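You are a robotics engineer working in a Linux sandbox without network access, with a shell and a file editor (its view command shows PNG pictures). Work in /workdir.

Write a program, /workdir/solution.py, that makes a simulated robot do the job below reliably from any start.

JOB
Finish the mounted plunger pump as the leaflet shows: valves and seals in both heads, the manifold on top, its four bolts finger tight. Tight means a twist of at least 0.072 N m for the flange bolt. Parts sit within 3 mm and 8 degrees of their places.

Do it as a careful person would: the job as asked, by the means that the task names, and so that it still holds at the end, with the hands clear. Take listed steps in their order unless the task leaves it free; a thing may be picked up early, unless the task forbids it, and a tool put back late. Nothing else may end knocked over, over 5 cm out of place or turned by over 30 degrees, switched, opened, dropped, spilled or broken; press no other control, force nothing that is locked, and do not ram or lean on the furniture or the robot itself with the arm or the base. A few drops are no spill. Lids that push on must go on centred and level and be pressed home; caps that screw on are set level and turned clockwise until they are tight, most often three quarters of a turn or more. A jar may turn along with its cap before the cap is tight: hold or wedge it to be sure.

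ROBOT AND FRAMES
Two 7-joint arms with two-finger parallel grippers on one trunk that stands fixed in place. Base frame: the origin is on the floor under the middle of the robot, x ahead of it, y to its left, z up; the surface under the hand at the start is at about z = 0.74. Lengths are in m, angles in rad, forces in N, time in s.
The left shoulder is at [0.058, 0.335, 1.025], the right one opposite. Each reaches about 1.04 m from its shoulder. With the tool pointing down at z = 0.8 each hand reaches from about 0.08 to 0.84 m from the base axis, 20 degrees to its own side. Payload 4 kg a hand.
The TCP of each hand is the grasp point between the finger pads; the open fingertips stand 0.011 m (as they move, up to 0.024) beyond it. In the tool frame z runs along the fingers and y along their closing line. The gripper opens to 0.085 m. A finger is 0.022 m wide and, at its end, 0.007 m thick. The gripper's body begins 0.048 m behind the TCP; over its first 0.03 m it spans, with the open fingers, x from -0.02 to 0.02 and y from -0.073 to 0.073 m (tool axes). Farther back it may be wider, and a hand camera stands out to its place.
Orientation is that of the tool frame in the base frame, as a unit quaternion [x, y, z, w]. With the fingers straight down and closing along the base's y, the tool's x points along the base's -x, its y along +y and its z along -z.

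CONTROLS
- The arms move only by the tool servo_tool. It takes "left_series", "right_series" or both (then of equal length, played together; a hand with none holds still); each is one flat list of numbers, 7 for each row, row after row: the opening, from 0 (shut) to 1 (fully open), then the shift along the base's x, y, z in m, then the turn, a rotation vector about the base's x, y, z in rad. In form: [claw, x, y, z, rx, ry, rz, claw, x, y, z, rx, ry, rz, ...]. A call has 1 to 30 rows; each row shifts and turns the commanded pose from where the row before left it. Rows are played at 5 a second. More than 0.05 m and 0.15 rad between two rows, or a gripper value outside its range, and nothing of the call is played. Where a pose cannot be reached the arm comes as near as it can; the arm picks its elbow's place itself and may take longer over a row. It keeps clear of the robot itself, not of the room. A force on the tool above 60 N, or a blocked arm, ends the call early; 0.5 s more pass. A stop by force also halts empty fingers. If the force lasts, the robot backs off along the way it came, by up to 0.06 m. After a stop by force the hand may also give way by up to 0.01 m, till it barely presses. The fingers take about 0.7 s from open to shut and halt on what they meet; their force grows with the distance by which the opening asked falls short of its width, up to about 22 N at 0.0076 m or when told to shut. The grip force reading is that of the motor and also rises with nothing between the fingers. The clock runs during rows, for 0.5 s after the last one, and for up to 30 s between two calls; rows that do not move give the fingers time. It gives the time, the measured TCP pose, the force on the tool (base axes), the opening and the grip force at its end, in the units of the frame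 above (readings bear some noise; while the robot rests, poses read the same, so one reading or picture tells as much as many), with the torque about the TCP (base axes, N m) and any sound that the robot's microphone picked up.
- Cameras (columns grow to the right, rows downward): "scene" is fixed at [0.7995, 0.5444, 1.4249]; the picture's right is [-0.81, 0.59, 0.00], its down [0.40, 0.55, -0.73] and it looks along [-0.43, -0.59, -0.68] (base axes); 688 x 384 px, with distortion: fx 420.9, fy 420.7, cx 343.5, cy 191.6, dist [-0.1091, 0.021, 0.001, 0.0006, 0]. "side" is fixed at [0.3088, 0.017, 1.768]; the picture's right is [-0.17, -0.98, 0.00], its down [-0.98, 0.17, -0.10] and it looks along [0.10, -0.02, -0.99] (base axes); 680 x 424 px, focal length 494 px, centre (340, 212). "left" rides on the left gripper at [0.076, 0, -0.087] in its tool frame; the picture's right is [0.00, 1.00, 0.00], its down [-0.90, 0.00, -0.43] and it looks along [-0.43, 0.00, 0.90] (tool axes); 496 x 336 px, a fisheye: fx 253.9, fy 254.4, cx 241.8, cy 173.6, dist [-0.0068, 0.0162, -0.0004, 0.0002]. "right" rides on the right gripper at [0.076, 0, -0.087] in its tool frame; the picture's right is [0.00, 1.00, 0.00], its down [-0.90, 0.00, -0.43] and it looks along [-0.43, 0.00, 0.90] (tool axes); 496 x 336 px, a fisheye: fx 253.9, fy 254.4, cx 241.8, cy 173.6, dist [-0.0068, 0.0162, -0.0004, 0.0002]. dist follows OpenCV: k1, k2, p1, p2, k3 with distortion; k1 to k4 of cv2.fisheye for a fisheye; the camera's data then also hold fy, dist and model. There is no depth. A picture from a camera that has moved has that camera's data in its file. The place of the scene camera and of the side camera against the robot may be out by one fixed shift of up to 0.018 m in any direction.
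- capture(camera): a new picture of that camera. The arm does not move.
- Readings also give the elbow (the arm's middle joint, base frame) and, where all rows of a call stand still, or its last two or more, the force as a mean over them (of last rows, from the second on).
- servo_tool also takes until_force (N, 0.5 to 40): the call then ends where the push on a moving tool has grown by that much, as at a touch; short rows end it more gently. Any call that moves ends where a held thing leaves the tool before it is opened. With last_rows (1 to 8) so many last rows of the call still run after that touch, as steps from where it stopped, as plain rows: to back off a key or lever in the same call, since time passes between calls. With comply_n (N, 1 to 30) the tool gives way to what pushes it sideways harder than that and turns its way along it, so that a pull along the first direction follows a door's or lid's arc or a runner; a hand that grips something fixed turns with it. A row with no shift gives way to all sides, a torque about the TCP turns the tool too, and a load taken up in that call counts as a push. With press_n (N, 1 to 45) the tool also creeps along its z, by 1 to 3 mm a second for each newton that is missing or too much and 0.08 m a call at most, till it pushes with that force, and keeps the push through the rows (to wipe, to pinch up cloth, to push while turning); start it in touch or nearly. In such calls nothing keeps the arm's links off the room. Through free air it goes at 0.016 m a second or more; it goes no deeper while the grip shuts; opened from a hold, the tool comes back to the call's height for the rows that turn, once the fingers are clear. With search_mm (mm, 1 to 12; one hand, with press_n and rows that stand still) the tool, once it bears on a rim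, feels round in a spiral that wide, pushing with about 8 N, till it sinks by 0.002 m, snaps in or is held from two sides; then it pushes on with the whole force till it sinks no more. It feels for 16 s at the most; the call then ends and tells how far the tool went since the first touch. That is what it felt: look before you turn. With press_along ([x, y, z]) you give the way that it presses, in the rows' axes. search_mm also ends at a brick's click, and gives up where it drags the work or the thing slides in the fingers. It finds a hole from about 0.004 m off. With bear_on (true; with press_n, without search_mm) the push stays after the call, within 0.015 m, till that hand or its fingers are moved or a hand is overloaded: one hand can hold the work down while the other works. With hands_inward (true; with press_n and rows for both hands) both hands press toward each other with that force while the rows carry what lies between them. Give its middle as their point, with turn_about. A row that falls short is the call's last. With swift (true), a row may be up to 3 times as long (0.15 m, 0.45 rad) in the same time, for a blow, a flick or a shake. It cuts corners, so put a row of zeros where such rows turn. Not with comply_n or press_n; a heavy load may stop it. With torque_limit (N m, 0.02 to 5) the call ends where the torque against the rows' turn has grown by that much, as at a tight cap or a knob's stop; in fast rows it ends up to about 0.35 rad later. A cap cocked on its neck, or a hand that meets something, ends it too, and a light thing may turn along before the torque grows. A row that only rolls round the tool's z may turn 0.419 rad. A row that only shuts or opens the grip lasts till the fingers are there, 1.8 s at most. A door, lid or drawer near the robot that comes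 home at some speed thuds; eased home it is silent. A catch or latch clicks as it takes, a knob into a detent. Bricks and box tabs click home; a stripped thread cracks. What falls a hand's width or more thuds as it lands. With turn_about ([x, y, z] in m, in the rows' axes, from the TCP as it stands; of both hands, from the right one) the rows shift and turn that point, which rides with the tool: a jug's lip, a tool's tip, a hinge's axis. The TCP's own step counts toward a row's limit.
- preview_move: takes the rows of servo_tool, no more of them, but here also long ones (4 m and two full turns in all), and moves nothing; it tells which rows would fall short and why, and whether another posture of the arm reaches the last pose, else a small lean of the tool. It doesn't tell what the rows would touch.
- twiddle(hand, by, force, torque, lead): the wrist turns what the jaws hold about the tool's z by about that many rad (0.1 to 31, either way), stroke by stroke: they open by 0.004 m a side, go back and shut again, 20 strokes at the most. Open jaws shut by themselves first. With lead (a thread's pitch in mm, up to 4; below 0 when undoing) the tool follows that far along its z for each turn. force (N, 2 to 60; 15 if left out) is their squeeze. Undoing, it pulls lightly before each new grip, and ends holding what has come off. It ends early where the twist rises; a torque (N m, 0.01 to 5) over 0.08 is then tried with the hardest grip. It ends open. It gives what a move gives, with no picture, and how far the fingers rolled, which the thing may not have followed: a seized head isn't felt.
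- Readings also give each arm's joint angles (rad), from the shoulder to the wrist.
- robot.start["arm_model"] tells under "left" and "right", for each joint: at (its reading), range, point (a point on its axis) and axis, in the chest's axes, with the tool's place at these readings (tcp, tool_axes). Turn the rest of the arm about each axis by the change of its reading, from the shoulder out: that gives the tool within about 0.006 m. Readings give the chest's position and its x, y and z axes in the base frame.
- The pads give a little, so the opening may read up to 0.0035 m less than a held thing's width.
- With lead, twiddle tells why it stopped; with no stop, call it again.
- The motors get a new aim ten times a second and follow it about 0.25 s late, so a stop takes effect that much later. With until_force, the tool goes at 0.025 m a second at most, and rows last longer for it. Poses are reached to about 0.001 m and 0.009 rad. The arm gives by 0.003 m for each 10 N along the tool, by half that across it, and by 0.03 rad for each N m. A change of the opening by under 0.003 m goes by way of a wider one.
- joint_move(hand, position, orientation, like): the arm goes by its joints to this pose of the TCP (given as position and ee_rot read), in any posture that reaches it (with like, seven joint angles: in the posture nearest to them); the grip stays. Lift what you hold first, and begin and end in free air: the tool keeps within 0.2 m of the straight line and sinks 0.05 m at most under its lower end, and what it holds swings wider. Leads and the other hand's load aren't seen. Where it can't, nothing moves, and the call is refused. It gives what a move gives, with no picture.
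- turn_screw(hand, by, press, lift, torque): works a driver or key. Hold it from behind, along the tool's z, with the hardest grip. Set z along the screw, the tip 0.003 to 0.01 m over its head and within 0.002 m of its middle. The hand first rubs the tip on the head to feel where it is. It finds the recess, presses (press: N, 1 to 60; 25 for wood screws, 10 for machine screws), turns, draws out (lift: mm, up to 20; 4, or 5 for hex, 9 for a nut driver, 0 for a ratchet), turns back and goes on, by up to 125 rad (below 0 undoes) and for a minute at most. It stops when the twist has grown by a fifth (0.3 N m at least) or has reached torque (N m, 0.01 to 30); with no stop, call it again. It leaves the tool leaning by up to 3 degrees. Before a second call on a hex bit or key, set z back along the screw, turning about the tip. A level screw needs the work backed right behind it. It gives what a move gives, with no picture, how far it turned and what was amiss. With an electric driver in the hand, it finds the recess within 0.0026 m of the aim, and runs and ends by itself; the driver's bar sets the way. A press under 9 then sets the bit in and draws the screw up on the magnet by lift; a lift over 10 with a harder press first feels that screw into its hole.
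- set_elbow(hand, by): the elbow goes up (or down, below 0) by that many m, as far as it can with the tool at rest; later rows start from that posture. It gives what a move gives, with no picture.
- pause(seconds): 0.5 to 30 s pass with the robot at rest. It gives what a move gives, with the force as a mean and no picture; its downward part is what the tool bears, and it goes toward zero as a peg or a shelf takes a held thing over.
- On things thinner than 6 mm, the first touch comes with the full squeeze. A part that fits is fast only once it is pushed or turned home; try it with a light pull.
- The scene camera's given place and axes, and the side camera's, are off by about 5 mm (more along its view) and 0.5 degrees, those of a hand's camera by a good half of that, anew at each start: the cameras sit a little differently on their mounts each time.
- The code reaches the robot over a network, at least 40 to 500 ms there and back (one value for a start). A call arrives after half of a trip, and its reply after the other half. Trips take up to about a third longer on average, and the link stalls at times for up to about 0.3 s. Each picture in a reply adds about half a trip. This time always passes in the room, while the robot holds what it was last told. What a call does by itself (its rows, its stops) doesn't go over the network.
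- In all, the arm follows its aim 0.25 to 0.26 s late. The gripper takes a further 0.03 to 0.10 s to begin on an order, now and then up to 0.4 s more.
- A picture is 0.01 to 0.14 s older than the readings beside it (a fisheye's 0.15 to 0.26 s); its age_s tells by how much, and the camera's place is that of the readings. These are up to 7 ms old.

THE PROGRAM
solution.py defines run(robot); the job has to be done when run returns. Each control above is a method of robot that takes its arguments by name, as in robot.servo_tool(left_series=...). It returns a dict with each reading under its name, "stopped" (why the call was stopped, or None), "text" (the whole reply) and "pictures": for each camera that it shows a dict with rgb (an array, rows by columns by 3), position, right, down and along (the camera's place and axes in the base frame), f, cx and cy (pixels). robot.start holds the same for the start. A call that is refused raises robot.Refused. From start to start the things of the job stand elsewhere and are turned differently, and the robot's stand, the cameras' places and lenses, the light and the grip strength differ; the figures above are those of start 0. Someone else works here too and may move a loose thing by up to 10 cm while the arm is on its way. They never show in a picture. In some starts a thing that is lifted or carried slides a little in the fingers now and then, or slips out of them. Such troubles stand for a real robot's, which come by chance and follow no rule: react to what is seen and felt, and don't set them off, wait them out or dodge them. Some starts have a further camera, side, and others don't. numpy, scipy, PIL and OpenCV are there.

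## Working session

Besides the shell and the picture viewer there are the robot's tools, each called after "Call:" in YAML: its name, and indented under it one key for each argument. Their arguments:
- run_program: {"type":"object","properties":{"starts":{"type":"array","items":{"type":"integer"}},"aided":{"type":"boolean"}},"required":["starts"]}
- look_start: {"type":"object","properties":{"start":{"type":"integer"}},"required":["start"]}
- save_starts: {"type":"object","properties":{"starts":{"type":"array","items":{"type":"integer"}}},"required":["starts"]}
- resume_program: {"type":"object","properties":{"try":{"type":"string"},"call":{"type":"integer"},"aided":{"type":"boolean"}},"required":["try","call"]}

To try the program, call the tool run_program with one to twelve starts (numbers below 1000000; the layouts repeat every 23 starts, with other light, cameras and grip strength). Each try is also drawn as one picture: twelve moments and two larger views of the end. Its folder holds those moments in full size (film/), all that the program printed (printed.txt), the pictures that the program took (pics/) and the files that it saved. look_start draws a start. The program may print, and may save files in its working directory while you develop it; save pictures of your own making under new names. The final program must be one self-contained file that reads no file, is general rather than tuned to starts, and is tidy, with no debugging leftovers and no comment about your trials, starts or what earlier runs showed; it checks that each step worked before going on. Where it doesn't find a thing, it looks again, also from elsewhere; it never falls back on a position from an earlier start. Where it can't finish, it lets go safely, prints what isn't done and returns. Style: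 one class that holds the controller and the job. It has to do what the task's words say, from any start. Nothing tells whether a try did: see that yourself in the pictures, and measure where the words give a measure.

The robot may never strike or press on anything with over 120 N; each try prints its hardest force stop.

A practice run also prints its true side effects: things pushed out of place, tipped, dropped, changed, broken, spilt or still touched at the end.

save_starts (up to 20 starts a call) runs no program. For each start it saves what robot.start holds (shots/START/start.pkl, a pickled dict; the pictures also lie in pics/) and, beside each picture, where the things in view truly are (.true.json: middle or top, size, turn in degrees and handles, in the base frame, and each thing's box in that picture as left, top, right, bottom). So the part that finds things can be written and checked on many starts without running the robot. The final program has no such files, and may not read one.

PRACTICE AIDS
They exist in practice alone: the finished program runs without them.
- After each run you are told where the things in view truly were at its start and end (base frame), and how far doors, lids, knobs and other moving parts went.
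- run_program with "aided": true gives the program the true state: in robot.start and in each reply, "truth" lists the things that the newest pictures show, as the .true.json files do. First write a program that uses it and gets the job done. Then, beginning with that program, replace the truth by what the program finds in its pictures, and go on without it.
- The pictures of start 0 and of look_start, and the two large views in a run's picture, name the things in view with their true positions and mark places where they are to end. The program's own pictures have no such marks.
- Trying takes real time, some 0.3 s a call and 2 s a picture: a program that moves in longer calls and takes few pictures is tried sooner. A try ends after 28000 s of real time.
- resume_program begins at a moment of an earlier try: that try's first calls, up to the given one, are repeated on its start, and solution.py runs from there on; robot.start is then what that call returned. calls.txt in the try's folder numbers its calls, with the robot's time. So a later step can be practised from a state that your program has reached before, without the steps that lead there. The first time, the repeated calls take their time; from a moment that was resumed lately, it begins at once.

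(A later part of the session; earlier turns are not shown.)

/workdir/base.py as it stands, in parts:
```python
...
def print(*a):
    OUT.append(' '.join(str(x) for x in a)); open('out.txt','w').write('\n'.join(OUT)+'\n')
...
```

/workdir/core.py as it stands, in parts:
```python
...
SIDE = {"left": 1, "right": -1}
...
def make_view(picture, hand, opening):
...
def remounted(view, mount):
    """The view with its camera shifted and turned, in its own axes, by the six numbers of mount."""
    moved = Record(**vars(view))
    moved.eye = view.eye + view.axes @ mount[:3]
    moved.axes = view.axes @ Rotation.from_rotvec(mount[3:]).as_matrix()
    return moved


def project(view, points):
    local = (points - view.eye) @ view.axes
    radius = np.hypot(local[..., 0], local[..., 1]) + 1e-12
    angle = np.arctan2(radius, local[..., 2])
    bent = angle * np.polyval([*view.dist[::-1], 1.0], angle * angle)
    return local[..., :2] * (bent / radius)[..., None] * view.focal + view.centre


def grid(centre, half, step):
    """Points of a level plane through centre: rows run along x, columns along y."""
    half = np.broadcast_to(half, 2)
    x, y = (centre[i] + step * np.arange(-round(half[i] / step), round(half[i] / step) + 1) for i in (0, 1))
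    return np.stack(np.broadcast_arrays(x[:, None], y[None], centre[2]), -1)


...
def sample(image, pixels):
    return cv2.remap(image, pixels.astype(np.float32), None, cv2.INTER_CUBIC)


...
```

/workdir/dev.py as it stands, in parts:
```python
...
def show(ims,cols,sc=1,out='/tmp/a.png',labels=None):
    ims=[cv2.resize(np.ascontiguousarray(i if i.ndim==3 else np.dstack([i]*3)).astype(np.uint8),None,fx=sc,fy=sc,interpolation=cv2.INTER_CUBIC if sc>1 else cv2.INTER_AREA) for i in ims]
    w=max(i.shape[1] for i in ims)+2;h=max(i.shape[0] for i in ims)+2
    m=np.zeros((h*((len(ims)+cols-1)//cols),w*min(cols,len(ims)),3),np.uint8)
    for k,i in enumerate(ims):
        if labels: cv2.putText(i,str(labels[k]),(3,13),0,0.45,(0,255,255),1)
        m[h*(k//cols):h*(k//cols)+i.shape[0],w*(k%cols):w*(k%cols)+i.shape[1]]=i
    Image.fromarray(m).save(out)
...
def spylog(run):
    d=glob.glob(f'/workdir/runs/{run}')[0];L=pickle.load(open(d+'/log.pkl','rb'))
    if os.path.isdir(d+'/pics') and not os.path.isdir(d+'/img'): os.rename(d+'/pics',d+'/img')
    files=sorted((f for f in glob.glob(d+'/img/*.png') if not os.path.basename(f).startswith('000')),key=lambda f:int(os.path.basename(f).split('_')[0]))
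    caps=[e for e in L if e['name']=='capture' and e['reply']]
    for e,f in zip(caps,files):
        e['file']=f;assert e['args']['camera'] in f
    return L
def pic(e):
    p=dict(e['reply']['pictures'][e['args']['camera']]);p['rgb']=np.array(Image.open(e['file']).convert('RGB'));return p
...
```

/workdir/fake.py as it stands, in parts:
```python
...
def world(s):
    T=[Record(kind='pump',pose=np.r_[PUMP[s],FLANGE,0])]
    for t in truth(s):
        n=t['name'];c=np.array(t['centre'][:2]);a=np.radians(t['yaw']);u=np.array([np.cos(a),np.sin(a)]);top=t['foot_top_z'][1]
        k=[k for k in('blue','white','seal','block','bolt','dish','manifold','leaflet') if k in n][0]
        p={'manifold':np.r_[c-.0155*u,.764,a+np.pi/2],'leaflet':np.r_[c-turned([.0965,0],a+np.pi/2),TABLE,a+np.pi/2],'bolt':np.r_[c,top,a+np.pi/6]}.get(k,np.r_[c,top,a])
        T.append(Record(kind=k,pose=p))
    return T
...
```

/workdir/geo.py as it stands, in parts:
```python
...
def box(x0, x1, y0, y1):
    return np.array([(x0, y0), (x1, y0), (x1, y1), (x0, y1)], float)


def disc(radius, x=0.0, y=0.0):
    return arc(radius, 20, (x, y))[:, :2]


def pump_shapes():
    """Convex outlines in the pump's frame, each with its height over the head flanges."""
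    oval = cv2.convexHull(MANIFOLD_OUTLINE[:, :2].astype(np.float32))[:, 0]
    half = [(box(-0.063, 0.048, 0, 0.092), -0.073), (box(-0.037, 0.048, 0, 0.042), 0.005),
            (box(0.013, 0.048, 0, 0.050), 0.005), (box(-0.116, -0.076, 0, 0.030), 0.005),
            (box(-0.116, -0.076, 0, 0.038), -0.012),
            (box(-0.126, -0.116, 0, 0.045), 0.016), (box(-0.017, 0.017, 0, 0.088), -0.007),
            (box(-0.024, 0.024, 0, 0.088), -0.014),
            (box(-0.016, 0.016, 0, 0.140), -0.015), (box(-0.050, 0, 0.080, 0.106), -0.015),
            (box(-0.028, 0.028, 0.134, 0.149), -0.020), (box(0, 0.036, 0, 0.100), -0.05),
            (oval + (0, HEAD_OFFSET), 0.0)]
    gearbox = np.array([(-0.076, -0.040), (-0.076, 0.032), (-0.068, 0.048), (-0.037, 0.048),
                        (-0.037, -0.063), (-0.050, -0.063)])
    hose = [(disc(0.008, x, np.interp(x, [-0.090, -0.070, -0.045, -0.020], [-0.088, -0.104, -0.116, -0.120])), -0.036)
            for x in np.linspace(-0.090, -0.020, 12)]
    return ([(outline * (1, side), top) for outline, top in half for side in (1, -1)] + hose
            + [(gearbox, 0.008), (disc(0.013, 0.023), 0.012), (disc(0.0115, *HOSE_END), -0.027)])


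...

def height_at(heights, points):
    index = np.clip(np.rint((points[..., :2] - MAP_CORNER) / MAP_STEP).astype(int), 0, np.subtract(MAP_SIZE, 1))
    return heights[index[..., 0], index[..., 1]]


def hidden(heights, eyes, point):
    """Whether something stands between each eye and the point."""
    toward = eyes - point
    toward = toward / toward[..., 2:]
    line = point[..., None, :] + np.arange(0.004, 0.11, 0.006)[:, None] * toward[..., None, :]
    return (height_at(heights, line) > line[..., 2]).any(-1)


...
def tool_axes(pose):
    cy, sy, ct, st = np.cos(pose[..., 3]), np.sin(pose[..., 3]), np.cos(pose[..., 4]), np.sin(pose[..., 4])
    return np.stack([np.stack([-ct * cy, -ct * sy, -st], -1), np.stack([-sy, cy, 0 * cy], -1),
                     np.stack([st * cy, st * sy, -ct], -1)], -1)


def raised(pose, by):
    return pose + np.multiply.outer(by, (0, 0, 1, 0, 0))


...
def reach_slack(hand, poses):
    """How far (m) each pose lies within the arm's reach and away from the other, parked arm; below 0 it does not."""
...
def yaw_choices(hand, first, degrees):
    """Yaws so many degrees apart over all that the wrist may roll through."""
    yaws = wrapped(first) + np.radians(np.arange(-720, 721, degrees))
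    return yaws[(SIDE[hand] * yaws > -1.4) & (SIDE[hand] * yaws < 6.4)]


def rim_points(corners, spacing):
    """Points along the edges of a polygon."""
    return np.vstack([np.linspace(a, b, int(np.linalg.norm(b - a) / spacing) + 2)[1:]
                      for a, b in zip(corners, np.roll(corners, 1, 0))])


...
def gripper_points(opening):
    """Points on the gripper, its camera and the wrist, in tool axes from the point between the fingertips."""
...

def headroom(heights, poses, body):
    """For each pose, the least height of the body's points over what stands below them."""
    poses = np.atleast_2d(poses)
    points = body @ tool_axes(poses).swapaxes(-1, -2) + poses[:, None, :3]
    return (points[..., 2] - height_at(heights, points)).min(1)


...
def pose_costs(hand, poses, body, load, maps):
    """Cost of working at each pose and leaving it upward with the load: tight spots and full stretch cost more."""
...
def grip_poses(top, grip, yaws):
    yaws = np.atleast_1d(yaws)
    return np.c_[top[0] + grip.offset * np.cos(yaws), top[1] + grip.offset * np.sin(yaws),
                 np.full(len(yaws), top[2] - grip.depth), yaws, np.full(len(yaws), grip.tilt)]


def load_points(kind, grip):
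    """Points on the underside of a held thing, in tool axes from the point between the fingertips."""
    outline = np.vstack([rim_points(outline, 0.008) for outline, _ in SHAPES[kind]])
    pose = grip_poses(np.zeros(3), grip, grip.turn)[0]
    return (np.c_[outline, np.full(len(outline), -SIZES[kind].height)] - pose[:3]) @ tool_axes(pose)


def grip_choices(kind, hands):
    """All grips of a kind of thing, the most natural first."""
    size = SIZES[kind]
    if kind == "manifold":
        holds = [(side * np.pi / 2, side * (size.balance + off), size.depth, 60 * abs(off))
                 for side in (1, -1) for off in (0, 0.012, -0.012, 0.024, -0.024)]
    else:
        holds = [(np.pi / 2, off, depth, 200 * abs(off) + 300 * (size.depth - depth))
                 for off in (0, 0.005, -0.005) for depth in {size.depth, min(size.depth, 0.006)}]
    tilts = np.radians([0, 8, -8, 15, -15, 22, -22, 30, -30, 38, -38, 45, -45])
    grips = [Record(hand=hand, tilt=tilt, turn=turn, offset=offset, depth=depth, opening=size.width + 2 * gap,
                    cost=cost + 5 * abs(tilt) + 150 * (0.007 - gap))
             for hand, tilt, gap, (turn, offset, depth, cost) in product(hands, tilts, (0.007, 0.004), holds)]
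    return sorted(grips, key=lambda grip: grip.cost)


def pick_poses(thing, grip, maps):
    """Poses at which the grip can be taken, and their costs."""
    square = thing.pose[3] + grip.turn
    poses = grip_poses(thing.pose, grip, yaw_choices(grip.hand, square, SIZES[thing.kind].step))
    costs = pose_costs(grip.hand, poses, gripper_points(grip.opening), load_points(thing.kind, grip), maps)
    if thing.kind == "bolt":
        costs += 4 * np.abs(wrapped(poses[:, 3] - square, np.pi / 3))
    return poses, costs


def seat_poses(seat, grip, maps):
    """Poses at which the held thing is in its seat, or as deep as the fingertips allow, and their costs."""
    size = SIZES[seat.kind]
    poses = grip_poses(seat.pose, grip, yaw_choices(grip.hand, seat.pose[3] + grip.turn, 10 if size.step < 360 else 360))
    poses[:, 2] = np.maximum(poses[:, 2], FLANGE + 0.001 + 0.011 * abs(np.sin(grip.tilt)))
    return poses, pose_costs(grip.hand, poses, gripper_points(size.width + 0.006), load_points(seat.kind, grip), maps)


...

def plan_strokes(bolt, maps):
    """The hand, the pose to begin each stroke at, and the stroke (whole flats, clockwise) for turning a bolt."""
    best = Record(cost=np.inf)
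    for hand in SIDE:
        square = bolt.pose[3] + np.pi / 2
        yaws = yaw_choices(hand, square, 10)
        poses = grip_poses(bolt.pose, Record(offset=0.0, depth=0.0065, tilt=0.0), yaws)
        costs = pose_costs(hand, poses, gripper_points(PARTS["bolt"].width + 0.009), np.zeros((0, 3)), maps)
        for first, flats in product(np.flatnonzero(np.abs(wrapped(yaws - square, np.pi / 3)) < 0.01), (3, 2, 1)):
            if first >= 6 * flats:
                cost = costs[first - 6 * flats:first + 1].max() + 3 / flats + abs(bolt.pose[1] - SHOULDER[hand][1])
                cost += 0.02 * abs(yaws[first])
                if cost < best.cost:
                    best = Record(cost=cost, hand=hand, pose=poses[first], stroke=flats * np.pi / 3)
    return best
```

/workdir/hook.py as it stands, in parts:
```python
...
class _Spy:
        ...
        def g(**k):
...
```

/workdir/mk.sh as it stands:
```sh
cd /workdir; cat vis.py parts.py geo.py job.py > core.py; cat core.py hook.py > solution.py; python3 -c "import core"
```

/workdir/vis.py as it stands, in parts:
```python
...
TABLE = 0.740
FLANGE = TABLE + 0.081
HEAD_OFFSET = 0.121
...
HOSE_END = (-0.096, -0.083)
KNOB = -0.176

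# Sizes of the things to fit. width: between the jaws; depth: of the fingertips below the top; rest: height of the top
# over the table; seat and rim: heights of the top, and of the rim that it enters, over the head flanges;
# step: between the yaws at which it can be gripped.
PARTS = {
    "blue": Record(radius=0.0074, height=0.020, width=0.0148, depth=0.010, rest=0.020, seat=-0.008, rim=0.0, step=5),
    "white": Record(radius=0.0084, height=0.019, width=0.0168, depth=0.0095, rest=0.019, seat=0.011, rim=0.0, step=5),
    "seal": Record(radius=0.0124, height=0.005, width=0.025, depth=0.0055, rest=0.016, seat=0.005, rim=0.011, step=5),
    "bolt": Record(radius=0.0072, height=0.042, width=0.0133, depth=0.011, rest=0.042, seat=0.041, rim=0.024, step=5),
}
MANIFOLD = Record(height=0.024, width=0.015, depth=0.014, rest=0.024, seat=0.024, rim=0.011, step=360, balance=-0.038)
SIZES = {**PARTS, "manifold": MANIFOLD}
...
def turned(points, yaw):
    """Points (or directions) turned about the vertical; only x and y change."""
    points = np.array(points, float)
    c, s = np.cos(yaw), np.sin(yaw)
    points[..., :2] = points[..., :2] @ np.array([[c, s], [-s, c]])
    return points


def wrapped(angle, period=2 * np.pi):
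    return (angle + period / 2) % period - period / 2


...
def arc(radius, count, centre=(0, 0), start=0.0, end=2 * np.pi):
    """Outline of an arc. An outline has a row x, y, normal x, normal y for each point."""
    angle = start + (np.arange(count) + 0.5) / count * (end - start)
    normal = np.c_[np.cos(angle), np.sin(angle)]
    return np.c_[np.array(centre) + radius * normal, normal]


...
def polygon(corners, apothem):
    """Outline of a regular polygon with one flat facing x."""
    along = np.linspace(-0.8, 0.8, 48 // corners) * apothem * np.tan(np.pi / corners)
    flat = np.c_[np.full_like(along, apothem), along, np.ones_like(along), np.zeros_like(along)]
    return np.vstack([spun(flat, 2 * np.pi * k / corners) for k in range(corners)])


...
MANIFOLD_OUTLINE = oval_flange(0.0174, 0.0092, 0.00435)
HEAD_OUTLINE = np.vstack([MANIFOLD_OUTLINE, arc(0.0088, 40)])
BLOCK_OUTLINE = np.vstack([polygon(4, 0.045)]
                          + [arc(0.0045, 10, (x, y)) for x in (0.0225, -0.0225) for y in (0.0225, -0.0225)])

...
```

```bash
cd /workdir; for s in 132 3 22 1; do echo $s; grep -E "^\[ *[0-9.]+\] (\[\[|-?0)" runs/014_start$s/out.txt | sed 's/array//g; s/stopped in row//; s/; the commanded.*//' | cut -c1-250; done
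```

```text
132
[    8.8] [[-0.023, 0.188, -0.023, 1.538, 0.003, 1.414, 2.541], [-0.017, 0.192, -0.016, 1.534, 0.002, 1.417, 2.543]]
[  106.6] 0 -0.121 [([0. , 1. , 3.3]), ([-0.3, -0.9, -2.2]), ([-0.4,  0.7, -1.1]), ([ 0. , -0.2, -0.3]), ([-0. , -0.2, -0.7])] reached -0.1 [ 0.3 -0.4] [0.5, -0.3, 0.5]  5 (right hand): the force on the tool changed by as much as was asked
[  113.8] 0.02 -0.121 [([-0.7, -0.6,  0.2]), ([ 0. ,  0.9, -0.7]), ([ 1.2, -1.4,  0.8]), ([-0.9,  0.5,  0.2]), ([ 0.7,  0.8, -0.4])] reached -0.3 [0.3 0.8] [0.7, 0.1, 0.9]  5 (right hand): the force on the tool changed by as much as was asked
[  127.1] 0 0.121 [([-1.3, -0.3,  2.4]), ([-0.1, -0.6, -0.8]), ([ 0.2,  0.9, -0.7]), ([0.9, 0.6, 0.1]), ([-0.5, -0.6, -0.3])] reached -0.2 [ 0.4 -0.4] [-0.6, 0.5, 1.2]  5 (left hand): the force on the tool changed by as much as was asked
[  140.2] -0.096 -0.085 [([ 1.7, -3.1, -1.1]), ([-1.4,  0.7,  0.5]), ([0.1, 0.2, 0.1]), ([-0.3,  0.8,  0.3]), ([0.4, 0.1, 0. ])] reached -27.1 [-0.3  0.2] [-0.4, 0.1, 0.5]  5 (right hand): the force on the tool changed by as much as was asked
[  148.0] -0.07 -0.106 [([ 1.2,  0.7, -1.2]), ([-0.8,  0.5, -0.3]), ([ 0.2, -0.2,  0.3]), ([-0. , -0.1,  0.2]), ([-0.5,  0.5,  1. ])] reached -40.7 [-0.9  0.7] [-0.6, -0.3, 1.6]  8 (right hand): the force on the tool changed by as much as was asked
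[  155.9] -0.121 -0.047 [([-0.4,  2.3, -1.7]), ([ 0. , -0.2,  0.6]), ([-0. , -0.3, -0.2]), ([ 1.3, -0.6,  1.4]), ([-0.3, -0.1, -1.2])] reached 13.9 [-0.  -1.8] [0.6, -0.4, 1.9]  5 (right hand): the force on the tool changed by as much as was asked
[  164.2] 0 -0.152 [([-1.1,  1.3, -1.2]), ([1. , 0.1, 1.5]), ([-0.2, -0.7, -0.9]), ([-0. , -0.1, -0.5]), ([ 0.2, -0.2,  1.1])] reached -14.3 [-0.8 -0.3] [1.3, 0.4, 0.0]  8 (right hand): the force on the tool changed by as much as was asked
[  168.9] [[-0.293, 0.003, 0.15, 2.014, 0.0, 1.124, 2.021], [-0.234, -0.005, 0.201, 1.997, 0.005, 1.152, 2.011]]
3
[   19.2] [[-0.058, 0.192, -0.068, 1.534, 0.014, 1.415, 2.531], [0.01, 0.188, 0.016, 1.538, 0.0, 1.412, 2.548]]
22
[   18.7] [[-0.058, 0.194, -0.065, 1.531, 0.01, 1.419, 2.536], [-0.01, 0.194, -0.005, 1.531, 0.0, 1.421, 2.548]]
[  119.0] 0 -0.121 [([-0.1, -0.5, -0.9]), ([-0.1,  0.8,  0.8]), ([ 0. , -0.9, -0.4]), ([-0.8,  0.2,  0.7]), ([0.2, 0.6, 0. ])] reached 0.1 [-0.1  0.6] [0.6, 0.6, 1.2]  5 (right hand): the force on the tool changed by as much as was asked
[  126.6] 0.02 -0.121 [([ 0.1, -0.3, -0.3]), ([ 0.1, -0.2, -0.1]), ([ 0. , -0.5,  0.9]), ([-0.6,  1.6, -0.2]), ([ 0.9, -0.4, -0.5])] reached 0.0 [-0.3 -0.5] [-0.5, -0.6, 0.4]  5 (right hand): the force on the tool changed by as much as was asked
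[  140.4] 0 0.121 [([-0.4, -0.9,  0.8]), ([ 0.3,  0.5, -0.5]), ([-0.6,  0.1, -0.9]), ([0.5, 0.8, 1.1]), ([-0.7, -1.5, -0.7])] reached 0.3 [0.2 0.3] [-0.9, 0.6, 0.6]  5 (left hand): the force on the tool changed by as much as was asked
[  153.9] -0.096 -0.085 [([-0.3,  0.7, -1. ]), ([ 0.4, -0.3,  0.4]), ([ 0.2, -0.2,  0.3]), ([-0.5,  0.6, -1.1]), ([-0.4, -0. ,  0.4])] reached -27.2 [-0.3 -0.8] [0.2, -0.5, 0.2]  5 (right hand): the force on the tool changed by as much as was asked
[  161.8] -0.07 -0.106 [([-0.3, -1.1,  0.2]), ([ 0.4,  1. , -0.6]), ([-0.2,  0.2,  0.5]), ([ 0.3, -0.6,  0.5]), ([-0.4,  0.4, -0.3])] reached -40.8 [0.5 0.6] [-0.2, -0.7, 0.7]  7 (right hand): the force on the tool changed by as much as was asked
[  170.2] -0.121 -0.047 [([-0.4,  0.1, -0.3]), ([-0.5,  0. , -0.5]), ([ 1. , -0.3,  0.6]), ([-0.5,  0.1,  0.5]), ([ 0.4,  0.5, -0.7])] reached 13.8 [0.5 0.7] [0.1, -1.0, 0.5]  5 (right hand): the force on the tool changed by as much as was asked
[  179.2] 0 -0.152 [([-1.2, -1.7, -0.2]), ([ 0.2,  0.8, -0.1]), ([ 0.6, -0.6, -0.1]), ([-0.1,  0.6,  0.8]), ([ 0.4, -0.4, -0.3])] reached -14.1 [ 0.4 -0. ] [0.3, -0.6, 1.0]  7 (right hand): the force on the tool changed by as much as was asked
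[  184.0] [[-0.257, -0.007, 0.18, 2.009, 0.002, 1.138, 2.0], [-0.234, -0.002, 0.204, 2.007, 0.0, 1.136, 2.002]]
1
[    4.3] [[-0.042, 0.192, -0.045, 1.532, 0.005, 1.419, 2.538], [-0.04, 0.194, -0.045, 1.529, 0.009, 1.422, 2.541]]
[  104.2] 0 -0.121 [([-1.2, -0.2, -1.3]), ([ 0.6, -0.3,  0.7]), ([ 0.4, -0.5, -0.8]), ([-0.2,  0.9,  0.3]), ([0.1, 0.2, 0.4])] reached 0.0 [-0.5 -1. ] [-0.3, 0.0, 0.6]  5 (right hand): the force on the tool changed by as much as was asked
[  111.6] 0.02 -0.121 [([ 0.3, -0.6, -0.1]), ([0.4, 0.4, 0.1]), ([-0.9,  0.4, -0.4]), ([-0. , -0.1, -0.2]), ([0.5, 0.3, 1.2])] reached -0.1 [-0.  -0.6] [-0.4, -0.9, 0.1]  5 (right hand): the force on the tool changed by as much as was asked
[  125.0] 0 0.121 [([-0.6,  0.2, -1. ]), ([ 0.7, -0.3,  0.3]), ([-0.8,  0.1,  0.1]), ([ 0.4, -0. ,  0.3]), ([ 0.3, -0. ,  0.2])] reached -0.1 [-0.3  0.1] [0.4, 0.0, 0.2]  5 (left hand): the force on the tool changed by as much as was asked
[  138.1] -0.096 -0.085 [([-0.2, -0.3, -0.5]), ([-0.2, -0. ,  0.5]), ([ 0.8, -0.3, -0.5]), ([-0.2,  0.2,  0.5]), ([-0.3, -0. , -0.6])] reached -27.2 [-0.1  0.6] [-0.1, -1.2, 0.4]  5 (right hand): the force on the tool changed by as much as was asked
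[  146.1] -0.07 -0.106 [([-0.1,  0.6, -0.6]), ([-0.2, -0.1, -0.6]), ([ 0.7, -0.7,  0.9]), ([ 0.1,  0.9, -0.4]), ([-0.7, -0.9,  0.4])] reached -40.8 [-0.1 -0.4] [0.1, -0.5, 0.4]  8 (right hand): the force on the tool changed by as much as was asked
[  154.3] -0.121 -0.047 [([-0.3, -0.2, -0.3]), ([-0.2, -0.3,  0.6]), ([ 0.2,  1. , -0.2]), ([ 0.9, -0.7, -0.4]), ([-0.2, -0.1,  0.7])] reached 14.0 [-0.6  0.1] [-1.1, -0.7, 0.9]  5 (right hand): the force on the tool changed by as much as was asked
[  163.1] 0 -0.152 [([-0.4, -0.6, -0.1]), ([ 0. ,  0.6, -0.2]), ([0.9, 0.1, 0.6]), ([-0.4, -0.2, -0.4]), ([-0.1,  0.4, -0.3])] reached -14.3 [0.7 0.3] [0.1, 0.5, 1.8]  8 (right hand): the force on the tool changed by as much as was asked
[  167.7] [[-0.464, 0.003, -0.03, 2.004, -0.002, 1.134, 2.005], [-0.264, -0.005, 0.178, 2.007, -0.002, 1.138, 2.016]]
```

```bash
cd /workdir; grep -v "parts " runs/013_start133/out.txt | cut -c1-200 | tail -22; cat > t10.py <<'E'
from dev import *
import core,re
from core import *
def mounts(run):
    s=[l for l in open(f'/workdir/runs/{run}/out.txt') if 'array' in l and 'pump' in l][0]
    M=[np.array(eval(m))/1000 for m in re.findall(r'array\((\[.*?\])\)',s)]
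    return dict(zip(SIDE,M))
def views(run):
    L=spylog(run);M=mounts(run);out=[];st=L[0]['reply']
    for e in L:
        if e['reply'] and 'left_grip_width' in e['reply']: st=e['reply']
        if 'file' in e:
            h=e['args']['camera'];out.append(Record(e=e,st=st,h=h,who=e['who'],t=st['time_s'],M=M[h]))
    return out
def get(r):
    p=pic(r.e);v=remounted(make_view(p,r.h,r.st[r.h+'_grip_width']),r.M);v.rgb=p['rgb'];return v
def truth(r,name): return [x for x in (r.e['reply'].get('truth') or r.st.get('truth') or []) if name in x['name']]
if __name__=='__main__':
    R=views('013_start133');ims=[];lab=[]
    for r in R:
        T=truth(r,'block')
        if not T: continue
        c=np.r_[T[0]['centre'][:2],.768];v=get(r)
        if np.linalg.norm(v.eye-c)>.24: continue
        P=grid(c,.06,.0004);ims.append(sample(v.rgb,project(v,P)));lab.append(f"{r.t:.0f} {r.who[:12]} {T[0]['yaw']}")
    show(ims[:10],5,1,labels=lab);print(T)
E
python3 t10.py
```

```text
 -1.06354015e-03] None {'name': 'flange bolt', 'centre': [0.583, -0.327, 0.767], 'size': [0.015, 0.013, 0.042], 'yaw': -124.0, 'tilt': 0, 'foot_top_z': [0.746, 0.788]} {'name': 'drilled bolt block', '
[  144.7] {'name': 'flange bolt', 'centre': [0.583, -0.327, 0.767], 'size': [0.015, 0.013, 0.042], 'yaw': -124.0, 'tilt': 0, 'foot_top_z': [0.746, 0.788]}
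[  149.4] plan bolt 0.14 [ 0.656 -0.25   0.772 -1.571  0.   ] {'hand': 'right', 'tilt': 0.0, 'turn': 1.571, 'offset': 0.0, 'depth': 0.011, 'opening': 0.027, 'cost': 0.0}
[  155.6] located bolt [ 0.655  -0.2509  0.7806 -0.0181]
[  155.6] plan bolt 0.07 [ 0.655 -0.251  0.77  -1.589  0.   ] {'hand': 'right', 'tilt': 0.0, 'turn': 1.571, 'offset': 0.0, 'depth': 0.011, 'opening': 0.027, 'cost': 0.0}
[  158.1] hover [ 0.6 -0.1 -0.  81.4]
[  160.9] at pick [ 1.  -0.4 -0.3  1.1  2.9]
[  162.2] width 0.013
[  168.9] short 0.028305585559170177 {'name': 'flange bolt', 'centre': [0.533, -0.372, 0.789], 'size': [0.015, 0.013, 0.042], 'yaw': 30.0, 'tilt': 0, 'foot_top_z': [0.768, 0.811]}
[  175.6] [ 5.32467887e-01 -3.74400576e-01  7.75100096e-01 -1.58776908e+00
 -2.40055693e-05] stopped in row 3 (right hand): it sank and bears again, or is held from two sides; the commanded pose is now the measured one {'name': 'flange bolt', 'centre': [0.533, -0.374, 0.767]
[  178.2] {'name': 'flange bolt', 'centre': [0.533, -0.373, 0.767], 'size': [0.015, 0.013, 0.042], 'yaw': 30.0, 'tilt': 0, 'foot_top_z': [0.746, 0.788]}
[  182.9] plan bolt 0.19 [ 0.618 -0.224  0.772 -1.571  0.   ] {'hand': 'right', 'tilt': 0.0, 'turn': 1.571, 'offset': 0.0, 'depth': 0.011, 'opening': 0.027, 'cost': 0.0}
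[  188.4] located bolt [ 0.6173 -0.225   0.7833  0.9774]
[  188.4] plan bolt 0.07 [ 0.617 -0.225  0.772 -1.641  0.   ] {'hand': 'right', 'tilt': 0.0, 'turn': 1.571, 'offset': 0.0, 'depth': 0.011, 'opening': 0.027, 'cost': 0.0}
[  190.9] hover [ 0.000e+00  5.000e-01 -0.000e+00 -9.786e+02]
[  193.4] at pick [ 1.1  0.6 -0.1 -2.3  1.5]
[  194.8] width 0.0133
[  201.2] short 0.031505489537277165 {'name': 'flange bolt', 'centre': [0.576, -0.373, 0.789], 'size': [0.015, 0.013, 0.042], 'yaw': 145.0, 'tilt': 1, 'foot_top_z': [0.768, 0.811]}
[  209.2] [ 5.78867244e-01 -3.73664942e-01  7.78100048e-01 -1.63866177e+00
 -1.36484040e-03] stopped in row 3 (right hand): it sank and bears again, or is held from two sides; the commanded pose is now the measured one {'name': 'flange bolt', 'centre': [0.579, -0.375, 0.767]
[  211.8] {'name': 'flange bolt', 'centre': [0.579, -0.375, 0.767], 'size': [0.015, 0.013, 0.042], 'yaw': 145.0, 'tilt': 0, 'foot_top_z': [0.746, 0.788]}
[{'name': 'drilled bolt block', 'centre': [0.555, -0.351, 0.754], 'size': [0.09, 0.09, 0.028], 'yaw': -92.0, 'tilt': 0, 'foot_top_z': [0.74, 0.768]}]
```

View /tmp/a.png

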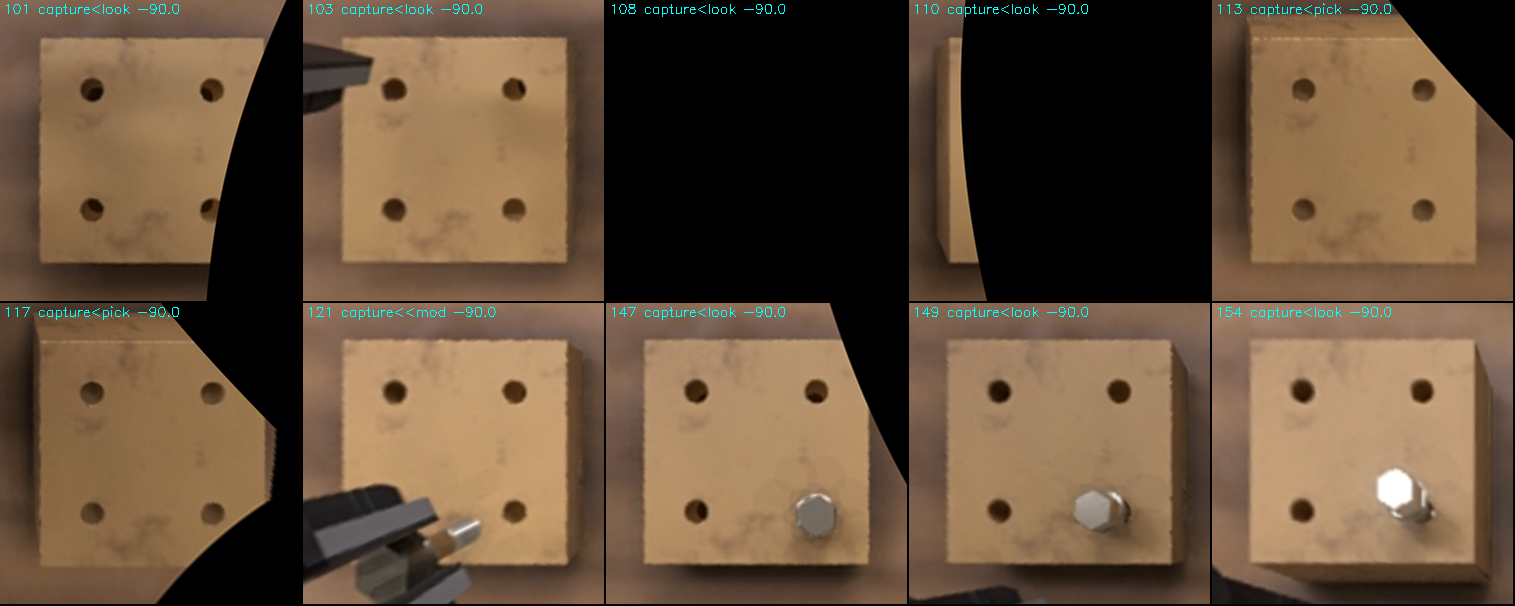

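```bash
cd /workdir; grep -E "stroke" runs/010_start120/out.txt | sed 's/stopped in row//; s/; the commanded.*//' | cut -c1-170 | awk 'NR<=4 || /torque grew/ || /strokes/ || (NR>=11&&NR<=13)'; python3 lv.py 010_start115 494 500 manif | cut -c1-200; tail -5 runs/010_start115/printed.txt | cut -c1-400; tail -3 runs/010_start115/calls.txt | cut -c1-300
```

```text
[  451.5] strokes right [ 0.552 -0.122  0.856 -0.332  0.   ] 3.14 1.22
[  464.0] stroke -3.15 3.1 0.0149 [0.08, 0.0, -0.02] [-3.9, -0.8, 0.1] [ 0.1  0.7 -0.9] None
[  472.0] stroke -3.14 6.3 0.0148 [0.1, -0.11, -0.01] [4.7, 0.7, 0.4] [ 1.7  0.2 -1. ] None
[  480.1] stroke -3.15 9.4 0.0149 [0.05, -0.15, 0.0] [5.2, 1.1, 0.1] [ 1.1  0.6 -2.2] None
[  537.0] stroke -3.14 31.4 0.0131 [0.08, -0.11, 0.03] [3.3, -0.4, 0.2] [ 0.7  0.5 -6.4] None
[  544.9] stroke -3.15 34.6 0.0128 [0.05, -0.04, 0.01] [2.7, 1.2, -0.8] [ 1.   0.3 -6.7] None
[  553.1] stroke -2.99 37.6 0.0132 [-0.03, 0.03, 0.11] [-0.6, 2.0, 1.1] [-0.3  0.7 -7. ]  9 (right hand): the torque grew by the amount asked
[  554.3] strokes right [ 0.498 -0.122  0.856 -0.355  0.   ] 3.14 1.22
[  654.8] stroke -3.01 37.6 0.0132 [-0.03, 0.04, 0.06] [-1.5, -1.4, 0.0] [ 0.9  0.5 -6.9]  9 (right hand): the torque grew by the amount asked
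[  656.0] strokes left [0.552 0.12  0.856 3.223 0.   ] 3.14 1.27
[  767.9] stroke -0.76 38.5 0.0134 [-0.04, 0.05, 0.01] [-1.3, 1.3, 0.3] [-0.9  1.7 -7.6]  4 (left hand): the torque grew by the amount asked
[  769.1] strokes left [0.497 0.12  0.856 3.589 0.   ] 3.14 1.28
[  871.8] stroke -0.84 38.6 0.0134 [0.01, 0.02, 0.08] [1.4, 1.4, 0.5] [ 0.3  0.8 -7.8]  5 (left hand): the torque grew by the amount asked
295 495.1 move<feel<pick<fit r n11 [ 337.  -190.6  750.8] [-91.    0.1] w28.8 g0 F[-0.9 -0.5 -0.3] T[0. 1. 0.]  || deliv [ 338 -169  764] y-91 t0
296 496.4 still<set_opening<pick<fit r n1 [ 337.1 -190.6  750.9] [-90.9   0.2] w14.8 g25 F[1.1 0.4 0.5] T[-1. -8.  1.]  || deliv [ 338 -169  764] y-91 t0
297 496.4 capture<pick<fit r || deliv [ 338 -169  764] y-91 t0
[ 1035.1] The pump is finished.
543 1034.1 s servo_tool
544 1035.1 s servo_tool
545 1038.7 s servo_tool
```

```bash
cd /workdir; cp geo.py geo_old.py; cp job.py job_old.py; python3 - <<'E'
s=open('geo.py').read()
a=s.index('def pump_shapes');b=s.index('def height_at')
s=s[:a]+'''def solid(outline, top, underside=-1.0):
    """An upright prism on a convex outline; its heights count from the pose of the thing that it belongs to."""
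    return Record(outline=outline, top=top, underside=underside)


def pump_solids():
    oval = cv2.convexHull(MANIFOLD_OUTLINE[:, :2].astype(np.float32))[:, 0]
    half = [(box(-0.063, 0.048, 0, 0.092), -0.073), (box(-0.037, 0.048, 0, 0.042), 0.005),
            (box(0.013, 0.048, 0, 0.050), 0.005), (box(-0.116, -0.076, 0, 0.030), 0.005),
            (box(-0.116, -0.076, 0, 0.038), -0.012), (box(-0.126, -0.116, 0, 0.045), 0.016),
            (box(-0.017, 0.017, 0, 0.088), -0.007), (box(-0.024, 0.024, 0, 0.088), -0.014),
            (box(0, 0.036, 0, 0.100), -0.05), (box(-0.016, 0.016, 0, 0.140), -0.015, -0.054),
            (box(-0.050, 0, 0.080, 0.106), -0.015, -0.045), (box(-0.028, 0.028, 0.134, 0.154), -0.014, -0.054),
            (oval + (0, HEAD_OFFSET), 0.0, -0.012)]
    gearbox = np.array([(-0.076, -0.040), (-0.076, 0.032), (-0.068, 0.048), (-0.037, 0.048),
                        (-0.037, -0.063), (-0.050, -0.063)])
    hose = [solid(disc(0.008, x, np.interp(x, [-0.090, -0.070, -0.045, -0.020], [-0.088, -0.104, -0.116, -0.120])),
                  -0.039, -0.056) for x in np.linspace(-0.090, -0.020, 12)]
    return ([solid(outline * (1, side), *heights) for outline, *heights in half for side in (1, -1)] + hose
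            + [solid(gearbox, 0.008), solid(disc(0.013, 0.023), 0.012), solid(disc(0.0115, *HOSE_END), -0.027, -0.049)])


def manifold_solids():
    oval = cv2.convexHull(MANIFOLD_OUTLINE[:, :2].astype(np.float32))[:, 0]
    return [solid(oval + (0, HEAD_OFFSET), 0.0), solid(oval - (0, HEAD_OFFSET), 0.0),
            solid(box(-0.008, 0.008, KNOB, 0.159), 0.0), solid(disc(0.017, 0, KNOB), 0.024)]


SOLIDS = {kind: [solid(disc(part.radius), 0.0)] for kind, part in PARTS.items()}
SOLIDS.update(
    pump=pump_solids(), manifold=manifold_solids(), block=[solid(box(-0.046, 0.046, -0.046, 0.046), 0.0)],
    dish=[solid(disc(0.005, *point), 0.0) for point in arc(0.081, 90)[:, :2]] + [solid(disc(0.081), -0.008)],
    leaflet=[solid(box(x - 0.003, 0.196 - x, -0.215, 0.215), 2.75 * (x + 0.004)) for x in np.arange(0, 0.096, 0.004)],
    trunk=[solid(box(-0.2, 0.16, -0.45, 0.45), 1.0)])
MAP_CORNER, MAP_STEP, MAP_SIZE = np.array([0.05, -0.9]), 0.001, (1050, 1800)
LOOSE_TOP = TABLE + 0.05
MARGINS = {0: 8.0, 2: 3.0, 4: 1.0, 7: 0.3, 11: 0.0}  # sideways room in mm, and the cost of having no more


def painted(background, patches):
    """A map of the table on which each patch, an outline with a value, covers those before it."""
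    values = np.full(MAP_SIZE, background, np.float32)
    for outline, value in patches:
        corners = np.rint(16 * (outline - MAP_CORNER)[:, ::-1] / MAP_STEP).astype(np.int32)
        cv2.fillConvexPoly(values, corners, float(value), shift=4)
    return values


def height_maps(things):
    """For each margin, the height of whatever stands within that margin of a point of the table.

    The maps for routes and their stops also keep above any place that a loose part could have been moved to.
    The map "under" tells up to which height there is room beneath what hangs over.
    """
    prisms = [solid(turned(part.outline, thing.pose[3]) + thing.pose[:2], thing.pose[2] + part.top,
                    thing.pose[2] + part.underside) for thing in things for part in SOLIDS[thing.kind]]
    heights = painted(TABLE, [(part.outline, part.top) for part in sorted(prisms, key=lambda part: part.top)])
    under = painted(2.0, [(part.outline, part.underside) for part in sorted(prisms, key=lambda part: -part.underside)])
    maps = {"under": cv2.erode(under, cv2.getStructuringElement(cv2.MORPH_ELLIPSE, (5, 5)))}
    for margin in range(max(MARGINS) + 1):
        if margin in MARGINS:
            maps[margin] = heights
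        heights = cv2.dilate(heights, cv2.getStructuringElement((cv2.MORPH_RECT, cv2.MORPH_CROSS)[margin % 2], (3, 3)))
    return {**maps, "route": np.maximum(maps[7], LOOSE_TOP), "stop": np.maximum(maps[11], LOOSE_TOP)}


'''+s[b:]
s=s.replace('''def hidden(heights''','''def is_free(maps, points):
    """Whether all points lie above or beneath whatever stands there."""
    height = points[..., 2]
    beneath = (height > TABLE) & (height < height_at(maps["under"], points))
    return (beneath | (height > height_at(maps[2], points))).all()


def surface_points(thing):
    """Points on the sides of an upright thing, from just over its foot to its top."""
    foot = 0.002 - SIZES[thing.kind].height
    rims = [(rim_points(part.outline, 0.008), height) for part in SOLIDS[thing.kind]
            for height in np.linspace(foot, part.top, 4)]
    return turned(np.vstack([np.c_[rim, np.full(len(rim), height)] for rim, height in rims]), thing.pose[3]) + thing.pose[:3]


def hidden(heights''')
a=s.index('def load_points');b=s.index('def plan_strokes')
s=s[:a]+'''def load_points(kind, grip):
    """Points on the underside of a held thing, in tool axes from the point between the fingertips."""
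    outline = np.vstack([rim_points(part.outline, 0.008) for part in SOLIDS[kind]])
    pose = grip_poses(np.zeros(3), grip, grip.turn)[0]
    return (np.c_[outline, np.full(len(outline), -SIZES[kind].height)] - pose[:3]) @ tool_axes(pose)


def grips(kind, hands, degrees, gaps, holds):
    """Grips for each hand, tilt either way, gap beside the thing and hold (turn, offset, depth, cost), best first."""
    tilts = np.radians(sorted({side * angle for angle in degrees for side in (1, -1)}))
    return sorted((Record(hand=hand, tilt=tilt, turn=turn, offset=offset, depth=depth,
                          opening=SIZES[kind].width + 2 * gap, cost=cost + 5 * abs(tilt) + 150 * (0.007 - gap))
                   for hand, tilt, gap, (turn, offset, depth, cost) in product(hands, tilts, gaps, holds)),
                  key=lambda grip: grip.cost)


def tube_holds(spots, weight):
    """Holds across the manifold's tube at these distances from its point of balance."""
    return [(side * np.pi / 2, side * (MANIFOLD.balance + spot), MANIFOLD.depth, weight * abs(spot))
            for side in (1, -1) for spot in spots]


def carrying_grips(kind, hands):
    if kind == "manifold":
        return grips(kind, hands, (0, 8, 15, 22), (0.007, 0.004), tube_holds((0, 0.012, -0.008), 60))
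    depth = SIZES[kind].depth
    holds = [(np.pi / 2, offset, deep, 200 * abs(offset) + 300 * (depth - deep))
             for offset in (0, 0.005, -0.005) for deep in {depth, min(depth, 0.006)}]
    return grips(kind, hands, (0, 8, 15, 22, 30, 38, 45), (0.007, 0.004), holds)


def sliding_grips(kind, hands):
    if kind == "manifold":
        return grips(kind, hands, (0, 15, 30), (0.007,), tube_holds((0, 0.025, -0.02, 0.05, -0.045, 0.075, 0.1), 20))
    holds = [(0.0, offset, SIZES[kind].height - 0.0115, 200 * abs(offset)) for offset in (0, 0.003, -0.003)]
    return grips(kind, hands, (0, 30, 45, 60), (0.005, 0.003), holds)


def pick_poses(thing, grip, maps):
    """Poses at which the grip can be taken, and their costs."""
    square = thing.pose[3] + grip.turn
    poses = grip_poses(thing.pose, grip, yaw_choices(grip.hand, square, SIZES[thing.kind].step))
    costs = pose_costs(grip.hand, poses, gripper_points(grip.opening), load_points(thing.kind, grip), maps)
    if thing.kind == "bolt":
        costs += 4 * np.abs(wrapped(poses[:, 3] - square, np.pi / 3))
    if thing.kind == "manifold" and height_at(maps[2], surface_points(thing)).max() > thing.pose[2] - 0.01:
        costs += np.inf
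    return poses, costs


def seat_poses(seat, grip, maps):
    """Poses at which the held thing is in its seat, or as deep as the fingertips allow, and their costs."""
    size = SIZES[seat.kind]
    poses = grip_poses(seat.pose, grip, yaw_choices(grip.hand, seat.pose[3] + grip.turn, max(size.step, 10)))
    poses[:, 2] = np.maximum(poses[:, 2], seat.floor + 0.001 + 0.011 * abs(np.sin(grip.tilt)))
    return poses, pose_costs(grip.hand, poses, gripper_points(size.width + 0.006), load_points(seat.kind, grip), maps)


def effort(start, poses):
    """Cost of the way from start to each of the poses."""
    return 0.1 * np.abs(poses[:, 3] - start[3]) + np.linalg.norm(poses[:, :3] - start[:3], axis=1)


def plan_carry(thing, seat, maps, hands):
    """The cheapest grip with which one of the hands takes the thing to the seat, with the pose to take it at."""
    best = Record(cost=np.inf, thing=thing)
    for grip in carrying_grips(thing.kind, hands):
        if grip.cost >= best.cost:
            break
        picks, costs = pick_poses(thing, grip, maps)
        if costs.min() == np.inf:
            continue
        seats, seat_costs = seat_poses(seat, grip, maps)
        costs += grip.cost + effort(hands[grip.hand], picks)
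        costs += (seat_costs + 0.1 * np.abs(seats[:, 3] - picks[:, 3:4])).min(1)
        if costs.min() < best.cost:
            pose = picks[costs.argmin()]
            best = Record(cost=costs.min(), thing=thing, grip=grip, entry=pose, pose=pose)
    return best


def free_shifts(thing, maps, hands):
    """Ways to slide a thing over the table to where it is easily gripped: cost, direction and shift, best first."""
    shifts, sides, easiest = [], surface_points(thing), carrying_grips(thing.kind, hands)[:4]
    for length, direction in product((0.025, 0.04, 0.06, 0.08), np.radians(np.arange(0, 360, 7.5))):
        shift = turned([length, 0, 0], direction)
        swept = sides + np.arange(0.004, length + 0.004, 0.004)[:, None, None] * shift / length
        if swept[..., 0].min() > min(TABLE_EDGE, sides[:, 0].min()) and is_free(maps, swept):
            moved = Record(kind=thing.kind, pose=thing.pose + np.r_[shift, 0])
            shifts.append((min(pick_poses(moved, grip, maps)[1].min() for grip in easiest) + 20 * length, direction, shift))
    return sorted(shifts, key=lambda shift: shift[0])


def plan_slide(thing, maps, hands):
    """The cheapest way to slide a thing out of a tight spot.

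    The hand comes down on the manifold and draws it aside; it reaches for a valve along the table and draws it back.
    """
    best, choices = Record(cost=np.inf), sliding_grips(thing.kind, hands)
    for later, direction, shift in free_shifts(thing, maps, hands):
        for grip in choices:
            if later + grip.cost >= best.cost:
                break
            across = thing.kind == "manifold"
            yaws = yaw_choices(grip.hand, *((thing.pose[3] + grip.turn, 360) if across else (direction, 180)))
            poses, body = grip_poses(thing.pose, grip, yaws), gripper_points(grip.opening)
            ends = poses + np.r_[shift, 0, 0]
            entries = poses if across else ends
            costs = np.maximum(*(pose_costs(grip.hand, at, body, body[:0], maps) for at in (entries, ends)))
            costs += later + grip.cost + effort(hands[grip.hand], poses)
            for cost, entry, pose, end in zip(costs, entries, poses, ends):
                path = np.linspace(pose, end, 20)
                if (cost < best.cost and reach_slack(grip.hand, path).min() > 0
                        and is_free(maps, body_points(path, body))):
                    best = Record(cost=cost, thing=thing, grip=grip, entry=entry, pose=pose, shift=shift)
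    return best


def plan_touch(point, opening, maps, hands):
    """The hand and the upright pose in which its fingertips rest on a point."""
    best = Record(cost=np.inf)
    for hand, start in hands.items():
        poses = grip_poses(point, Record(offset=0.0, depth=-0.001, tilt=0.0), yaw_choices(hand, start[3], 10))
        body = gripper_points(opening)
        costs = pose_costs(hand, poses, body, body[:0], maps) + effort(start, poses)
        if costs.min() < best.cost:
            best = Record(cost=costs.min(), hand=hand, pose=raised(poses[costs.argmin()], -0.001))
    return best


'''+s[b:]
s=s.replace('''def headroom(heights, poses, body):
    """For each pose, the least height of the body's points over what stands below them."""
    poses = np.atleast_2d(poses)
    points = body @ tool_axes(poses).swapaxes(-1, -2) + poses[:, None, :3]
''','''def body_points(poses, body):
    return body @ tool_axes(poses).swapaxes(-1, -2) + poses[:, None, :3]


def headroom(heights, poses, body):
    """For each pose, the least height of the body's points over what stands below them."""
    points = body_points(np.atleast_2d(poses), body)
''')
open('geo.py','w').write(s)
s=open('vis.py').read()
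s=s.replace("KNOB = -0.176\n","KNOB = -0.176\nTABLE_EDGE = 0.27\nBLOCK_TOP = TABLE + 0.028\nBLOCK_HOLES = [(x, y) for x in (0.024, -0.024) for y in (0.024, -0.024)]\n")
s=s.replace('''BLOCK_OUTLINE = np.vstack([polygon(4, 0.045)]
                          + [arc(0.0045, 10, (x, y)) for x in (0.0225, -0.0225) for y in (0.0225, -0.0225)])''','''BLOCK_OUTLINE = np.vstack([polygon(4, 0.045), *(arc(0.0046, 12, hole) for hole in BLOCK_HOLES)])''')
open('vis.py','w').write(s)
E
sh mk.sh; cat > t9.py <<'E'
from fake import *
import sys
np.set_printoptions(precision=3,suppress=True,linewidth=200)
hands={'left':np.array([.32,.45,.98,1.5,0]),'right':np.array([.32,-.45,.98,-1.5,0])}
def gs(g): return f"{g.hand[0]} t{np.degrees(g.tilt):.0f} o{g.offset*1000:.0f} d{g.depth*1000:.0f} w{g.opening*1000:.0f}"
for n in map(int,sys.argv[1:]):
    T=world(n);p=T[0].pose
    for th in T:
        if th.kind not in('blue','white','manifold'): continue
        seat=Record(kind=th.kind,pose=p+[0,0 if th.kind=='manifold' else .121,SIZES[th.kind].seat,0],floor=FLANGE)
        O=[t for t in T if t is not th and not(th.kind=='manifold' and t.kind in('blue','white','seal'))]
        t0=time.time();maps=height_maps(O);c=plan_carry(th,seat,maps,hands);t1=time.time()
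        if c.cost>2.5:
            print(n,th.kind,(th.pose-p)[:2],'carry',round(c.cost,2),gs(c.grip) if c.cost<99 else '',f'{t1-t0:.1f}s')
            for skip in(0,1):
                maps=height_maps([t for t in O if not(skip and t.kind=='bolt')]);t1=time.time()
                s=plan_slide(th,maps,hands);print('   slide',skip,round(s.cost,2),(gs(s.grip),s.shift,np.degrees(s.pose[3]).round()) if s.cost<99 else '',f'{time.time()-t1:.1f}s',round(plan_carry(th,seat,maps,hands).cost,2))
E
python3 t9.py $(seq 0 22)
```

```text
1 manifold [-0.187  0.014] carry 3.92 r t-22 o46 d14 w29 5.8s
   slide 0 2.18 ('r t0 o83 d14 w29', array([-0.012,  0.022,  0.   ]), np.float64(-91.0)) 25.8s 3.92
   slide 1 2.18 ('r t0 o83 d14 w29', array([-0.012,  0.022,  0.   ]), np.float64(-91.0)) 37.0s 3.92
1 white [-0.112 -0.063] carry inf  1.9s
   slide 0 inf  12.3s inf
   slide 1 inf  23.0s inf
2 blue [-0.1    0.065] carry 2.87 l t-15 o0 d10 w29 2.6s
   slide 0 3.98 ('l t-30 o0 d8 w25', array([-0.006,  0.024,  0.   ]), np.float64(105.0)) 10.7s 2.87
   slide 1 3.98 ('l t-30 o0 d8 w25', array([-0.006,  0.024,  0.   ]), np.float64(105.0)) 9.4s 2.87
2 blue [0.003 0.162] carry 6.45 l t-45 o5 d10 w29 2.0s
   slide 0 3.94 ('l t-30 o0 d8 w25', array([0.003, 0.025, 0.   ]), np.float64(83.0)) 15.7s 6.45
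   slide 1 3.94 ('l t-30 o0 d8 w25', array([0.003, 0.025, 0.   ]), np.float64(83.0)) 13.4s 6.45
7 blue [-0.041  0.152] carry 2.88 l t-15 o0 d10 w29 1.9s
   slide 0 3.95 ('l t-30 o0 d8 w25', array([-0.015,  0.02 ,  0.   ]), np.float64(128.0)) 14.8s 2.88
   slide 1 3.95 ('l t-30 o0 d8 w25', array([-0.015,  0.02 ,  0.   ]), np.float64(128.0)) 12.9s 2.88
11 manifold [-0.169  0.011] carry inf  4.9s
   slide 0 2.07 ('r t0 o83 d14 w29', array([-0.025,  0.003,  0.   ]), np.float64(-92.0)) 24.0s inf
   slide 1 2.07 ('r t0 o83 d14 w29', array([-0.025,  0.003,  0.   ]), np.float64(-92.0)) 24.5s inf
14 manifold [-0.042 -0.133] carry inf  6.9s
   slide 0 2.52 ('r t0 o58 d14 w29', array([-0.03 , -0.052,  0.   ]), np.float64(-171.0)) 17.0s inf
   slide 1 2.52 ('r t0 o58 d14 w29', array([-0.03 , -0.052,  0.   ]), np.float64(-171.0)) 16.1s inf
15 white [-0.04  0.15] carry 3.21 l t-8 o5 d10 w31 1.6s
   slide 0 3.91 ('l t-30 o0 d8 w27', array([-0.018,  0.018,  0.   ]), np.float64(135.0)) 20.1s 3.21
   slide 1 3.91 ('l t-30 o0 d8 w27', array([-0.018,  0.018,  0.   ]), np.float64(135.0)) 22.0s 3.21
17 manifold [-0.149 -0.019] carry inf  6.9s
   slide 0 2.15 ('l t0 o83 d14 w29', array([-0.04 ,  0.005,  0.   ]), np.float64(119.0)) 14.8s inf
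   slide 1 2.15 ('l t0 o83 d14 w29', array([-0.04 ,  0.005,  0.   ]), np.float64(119.0)) 15.2s inf
```

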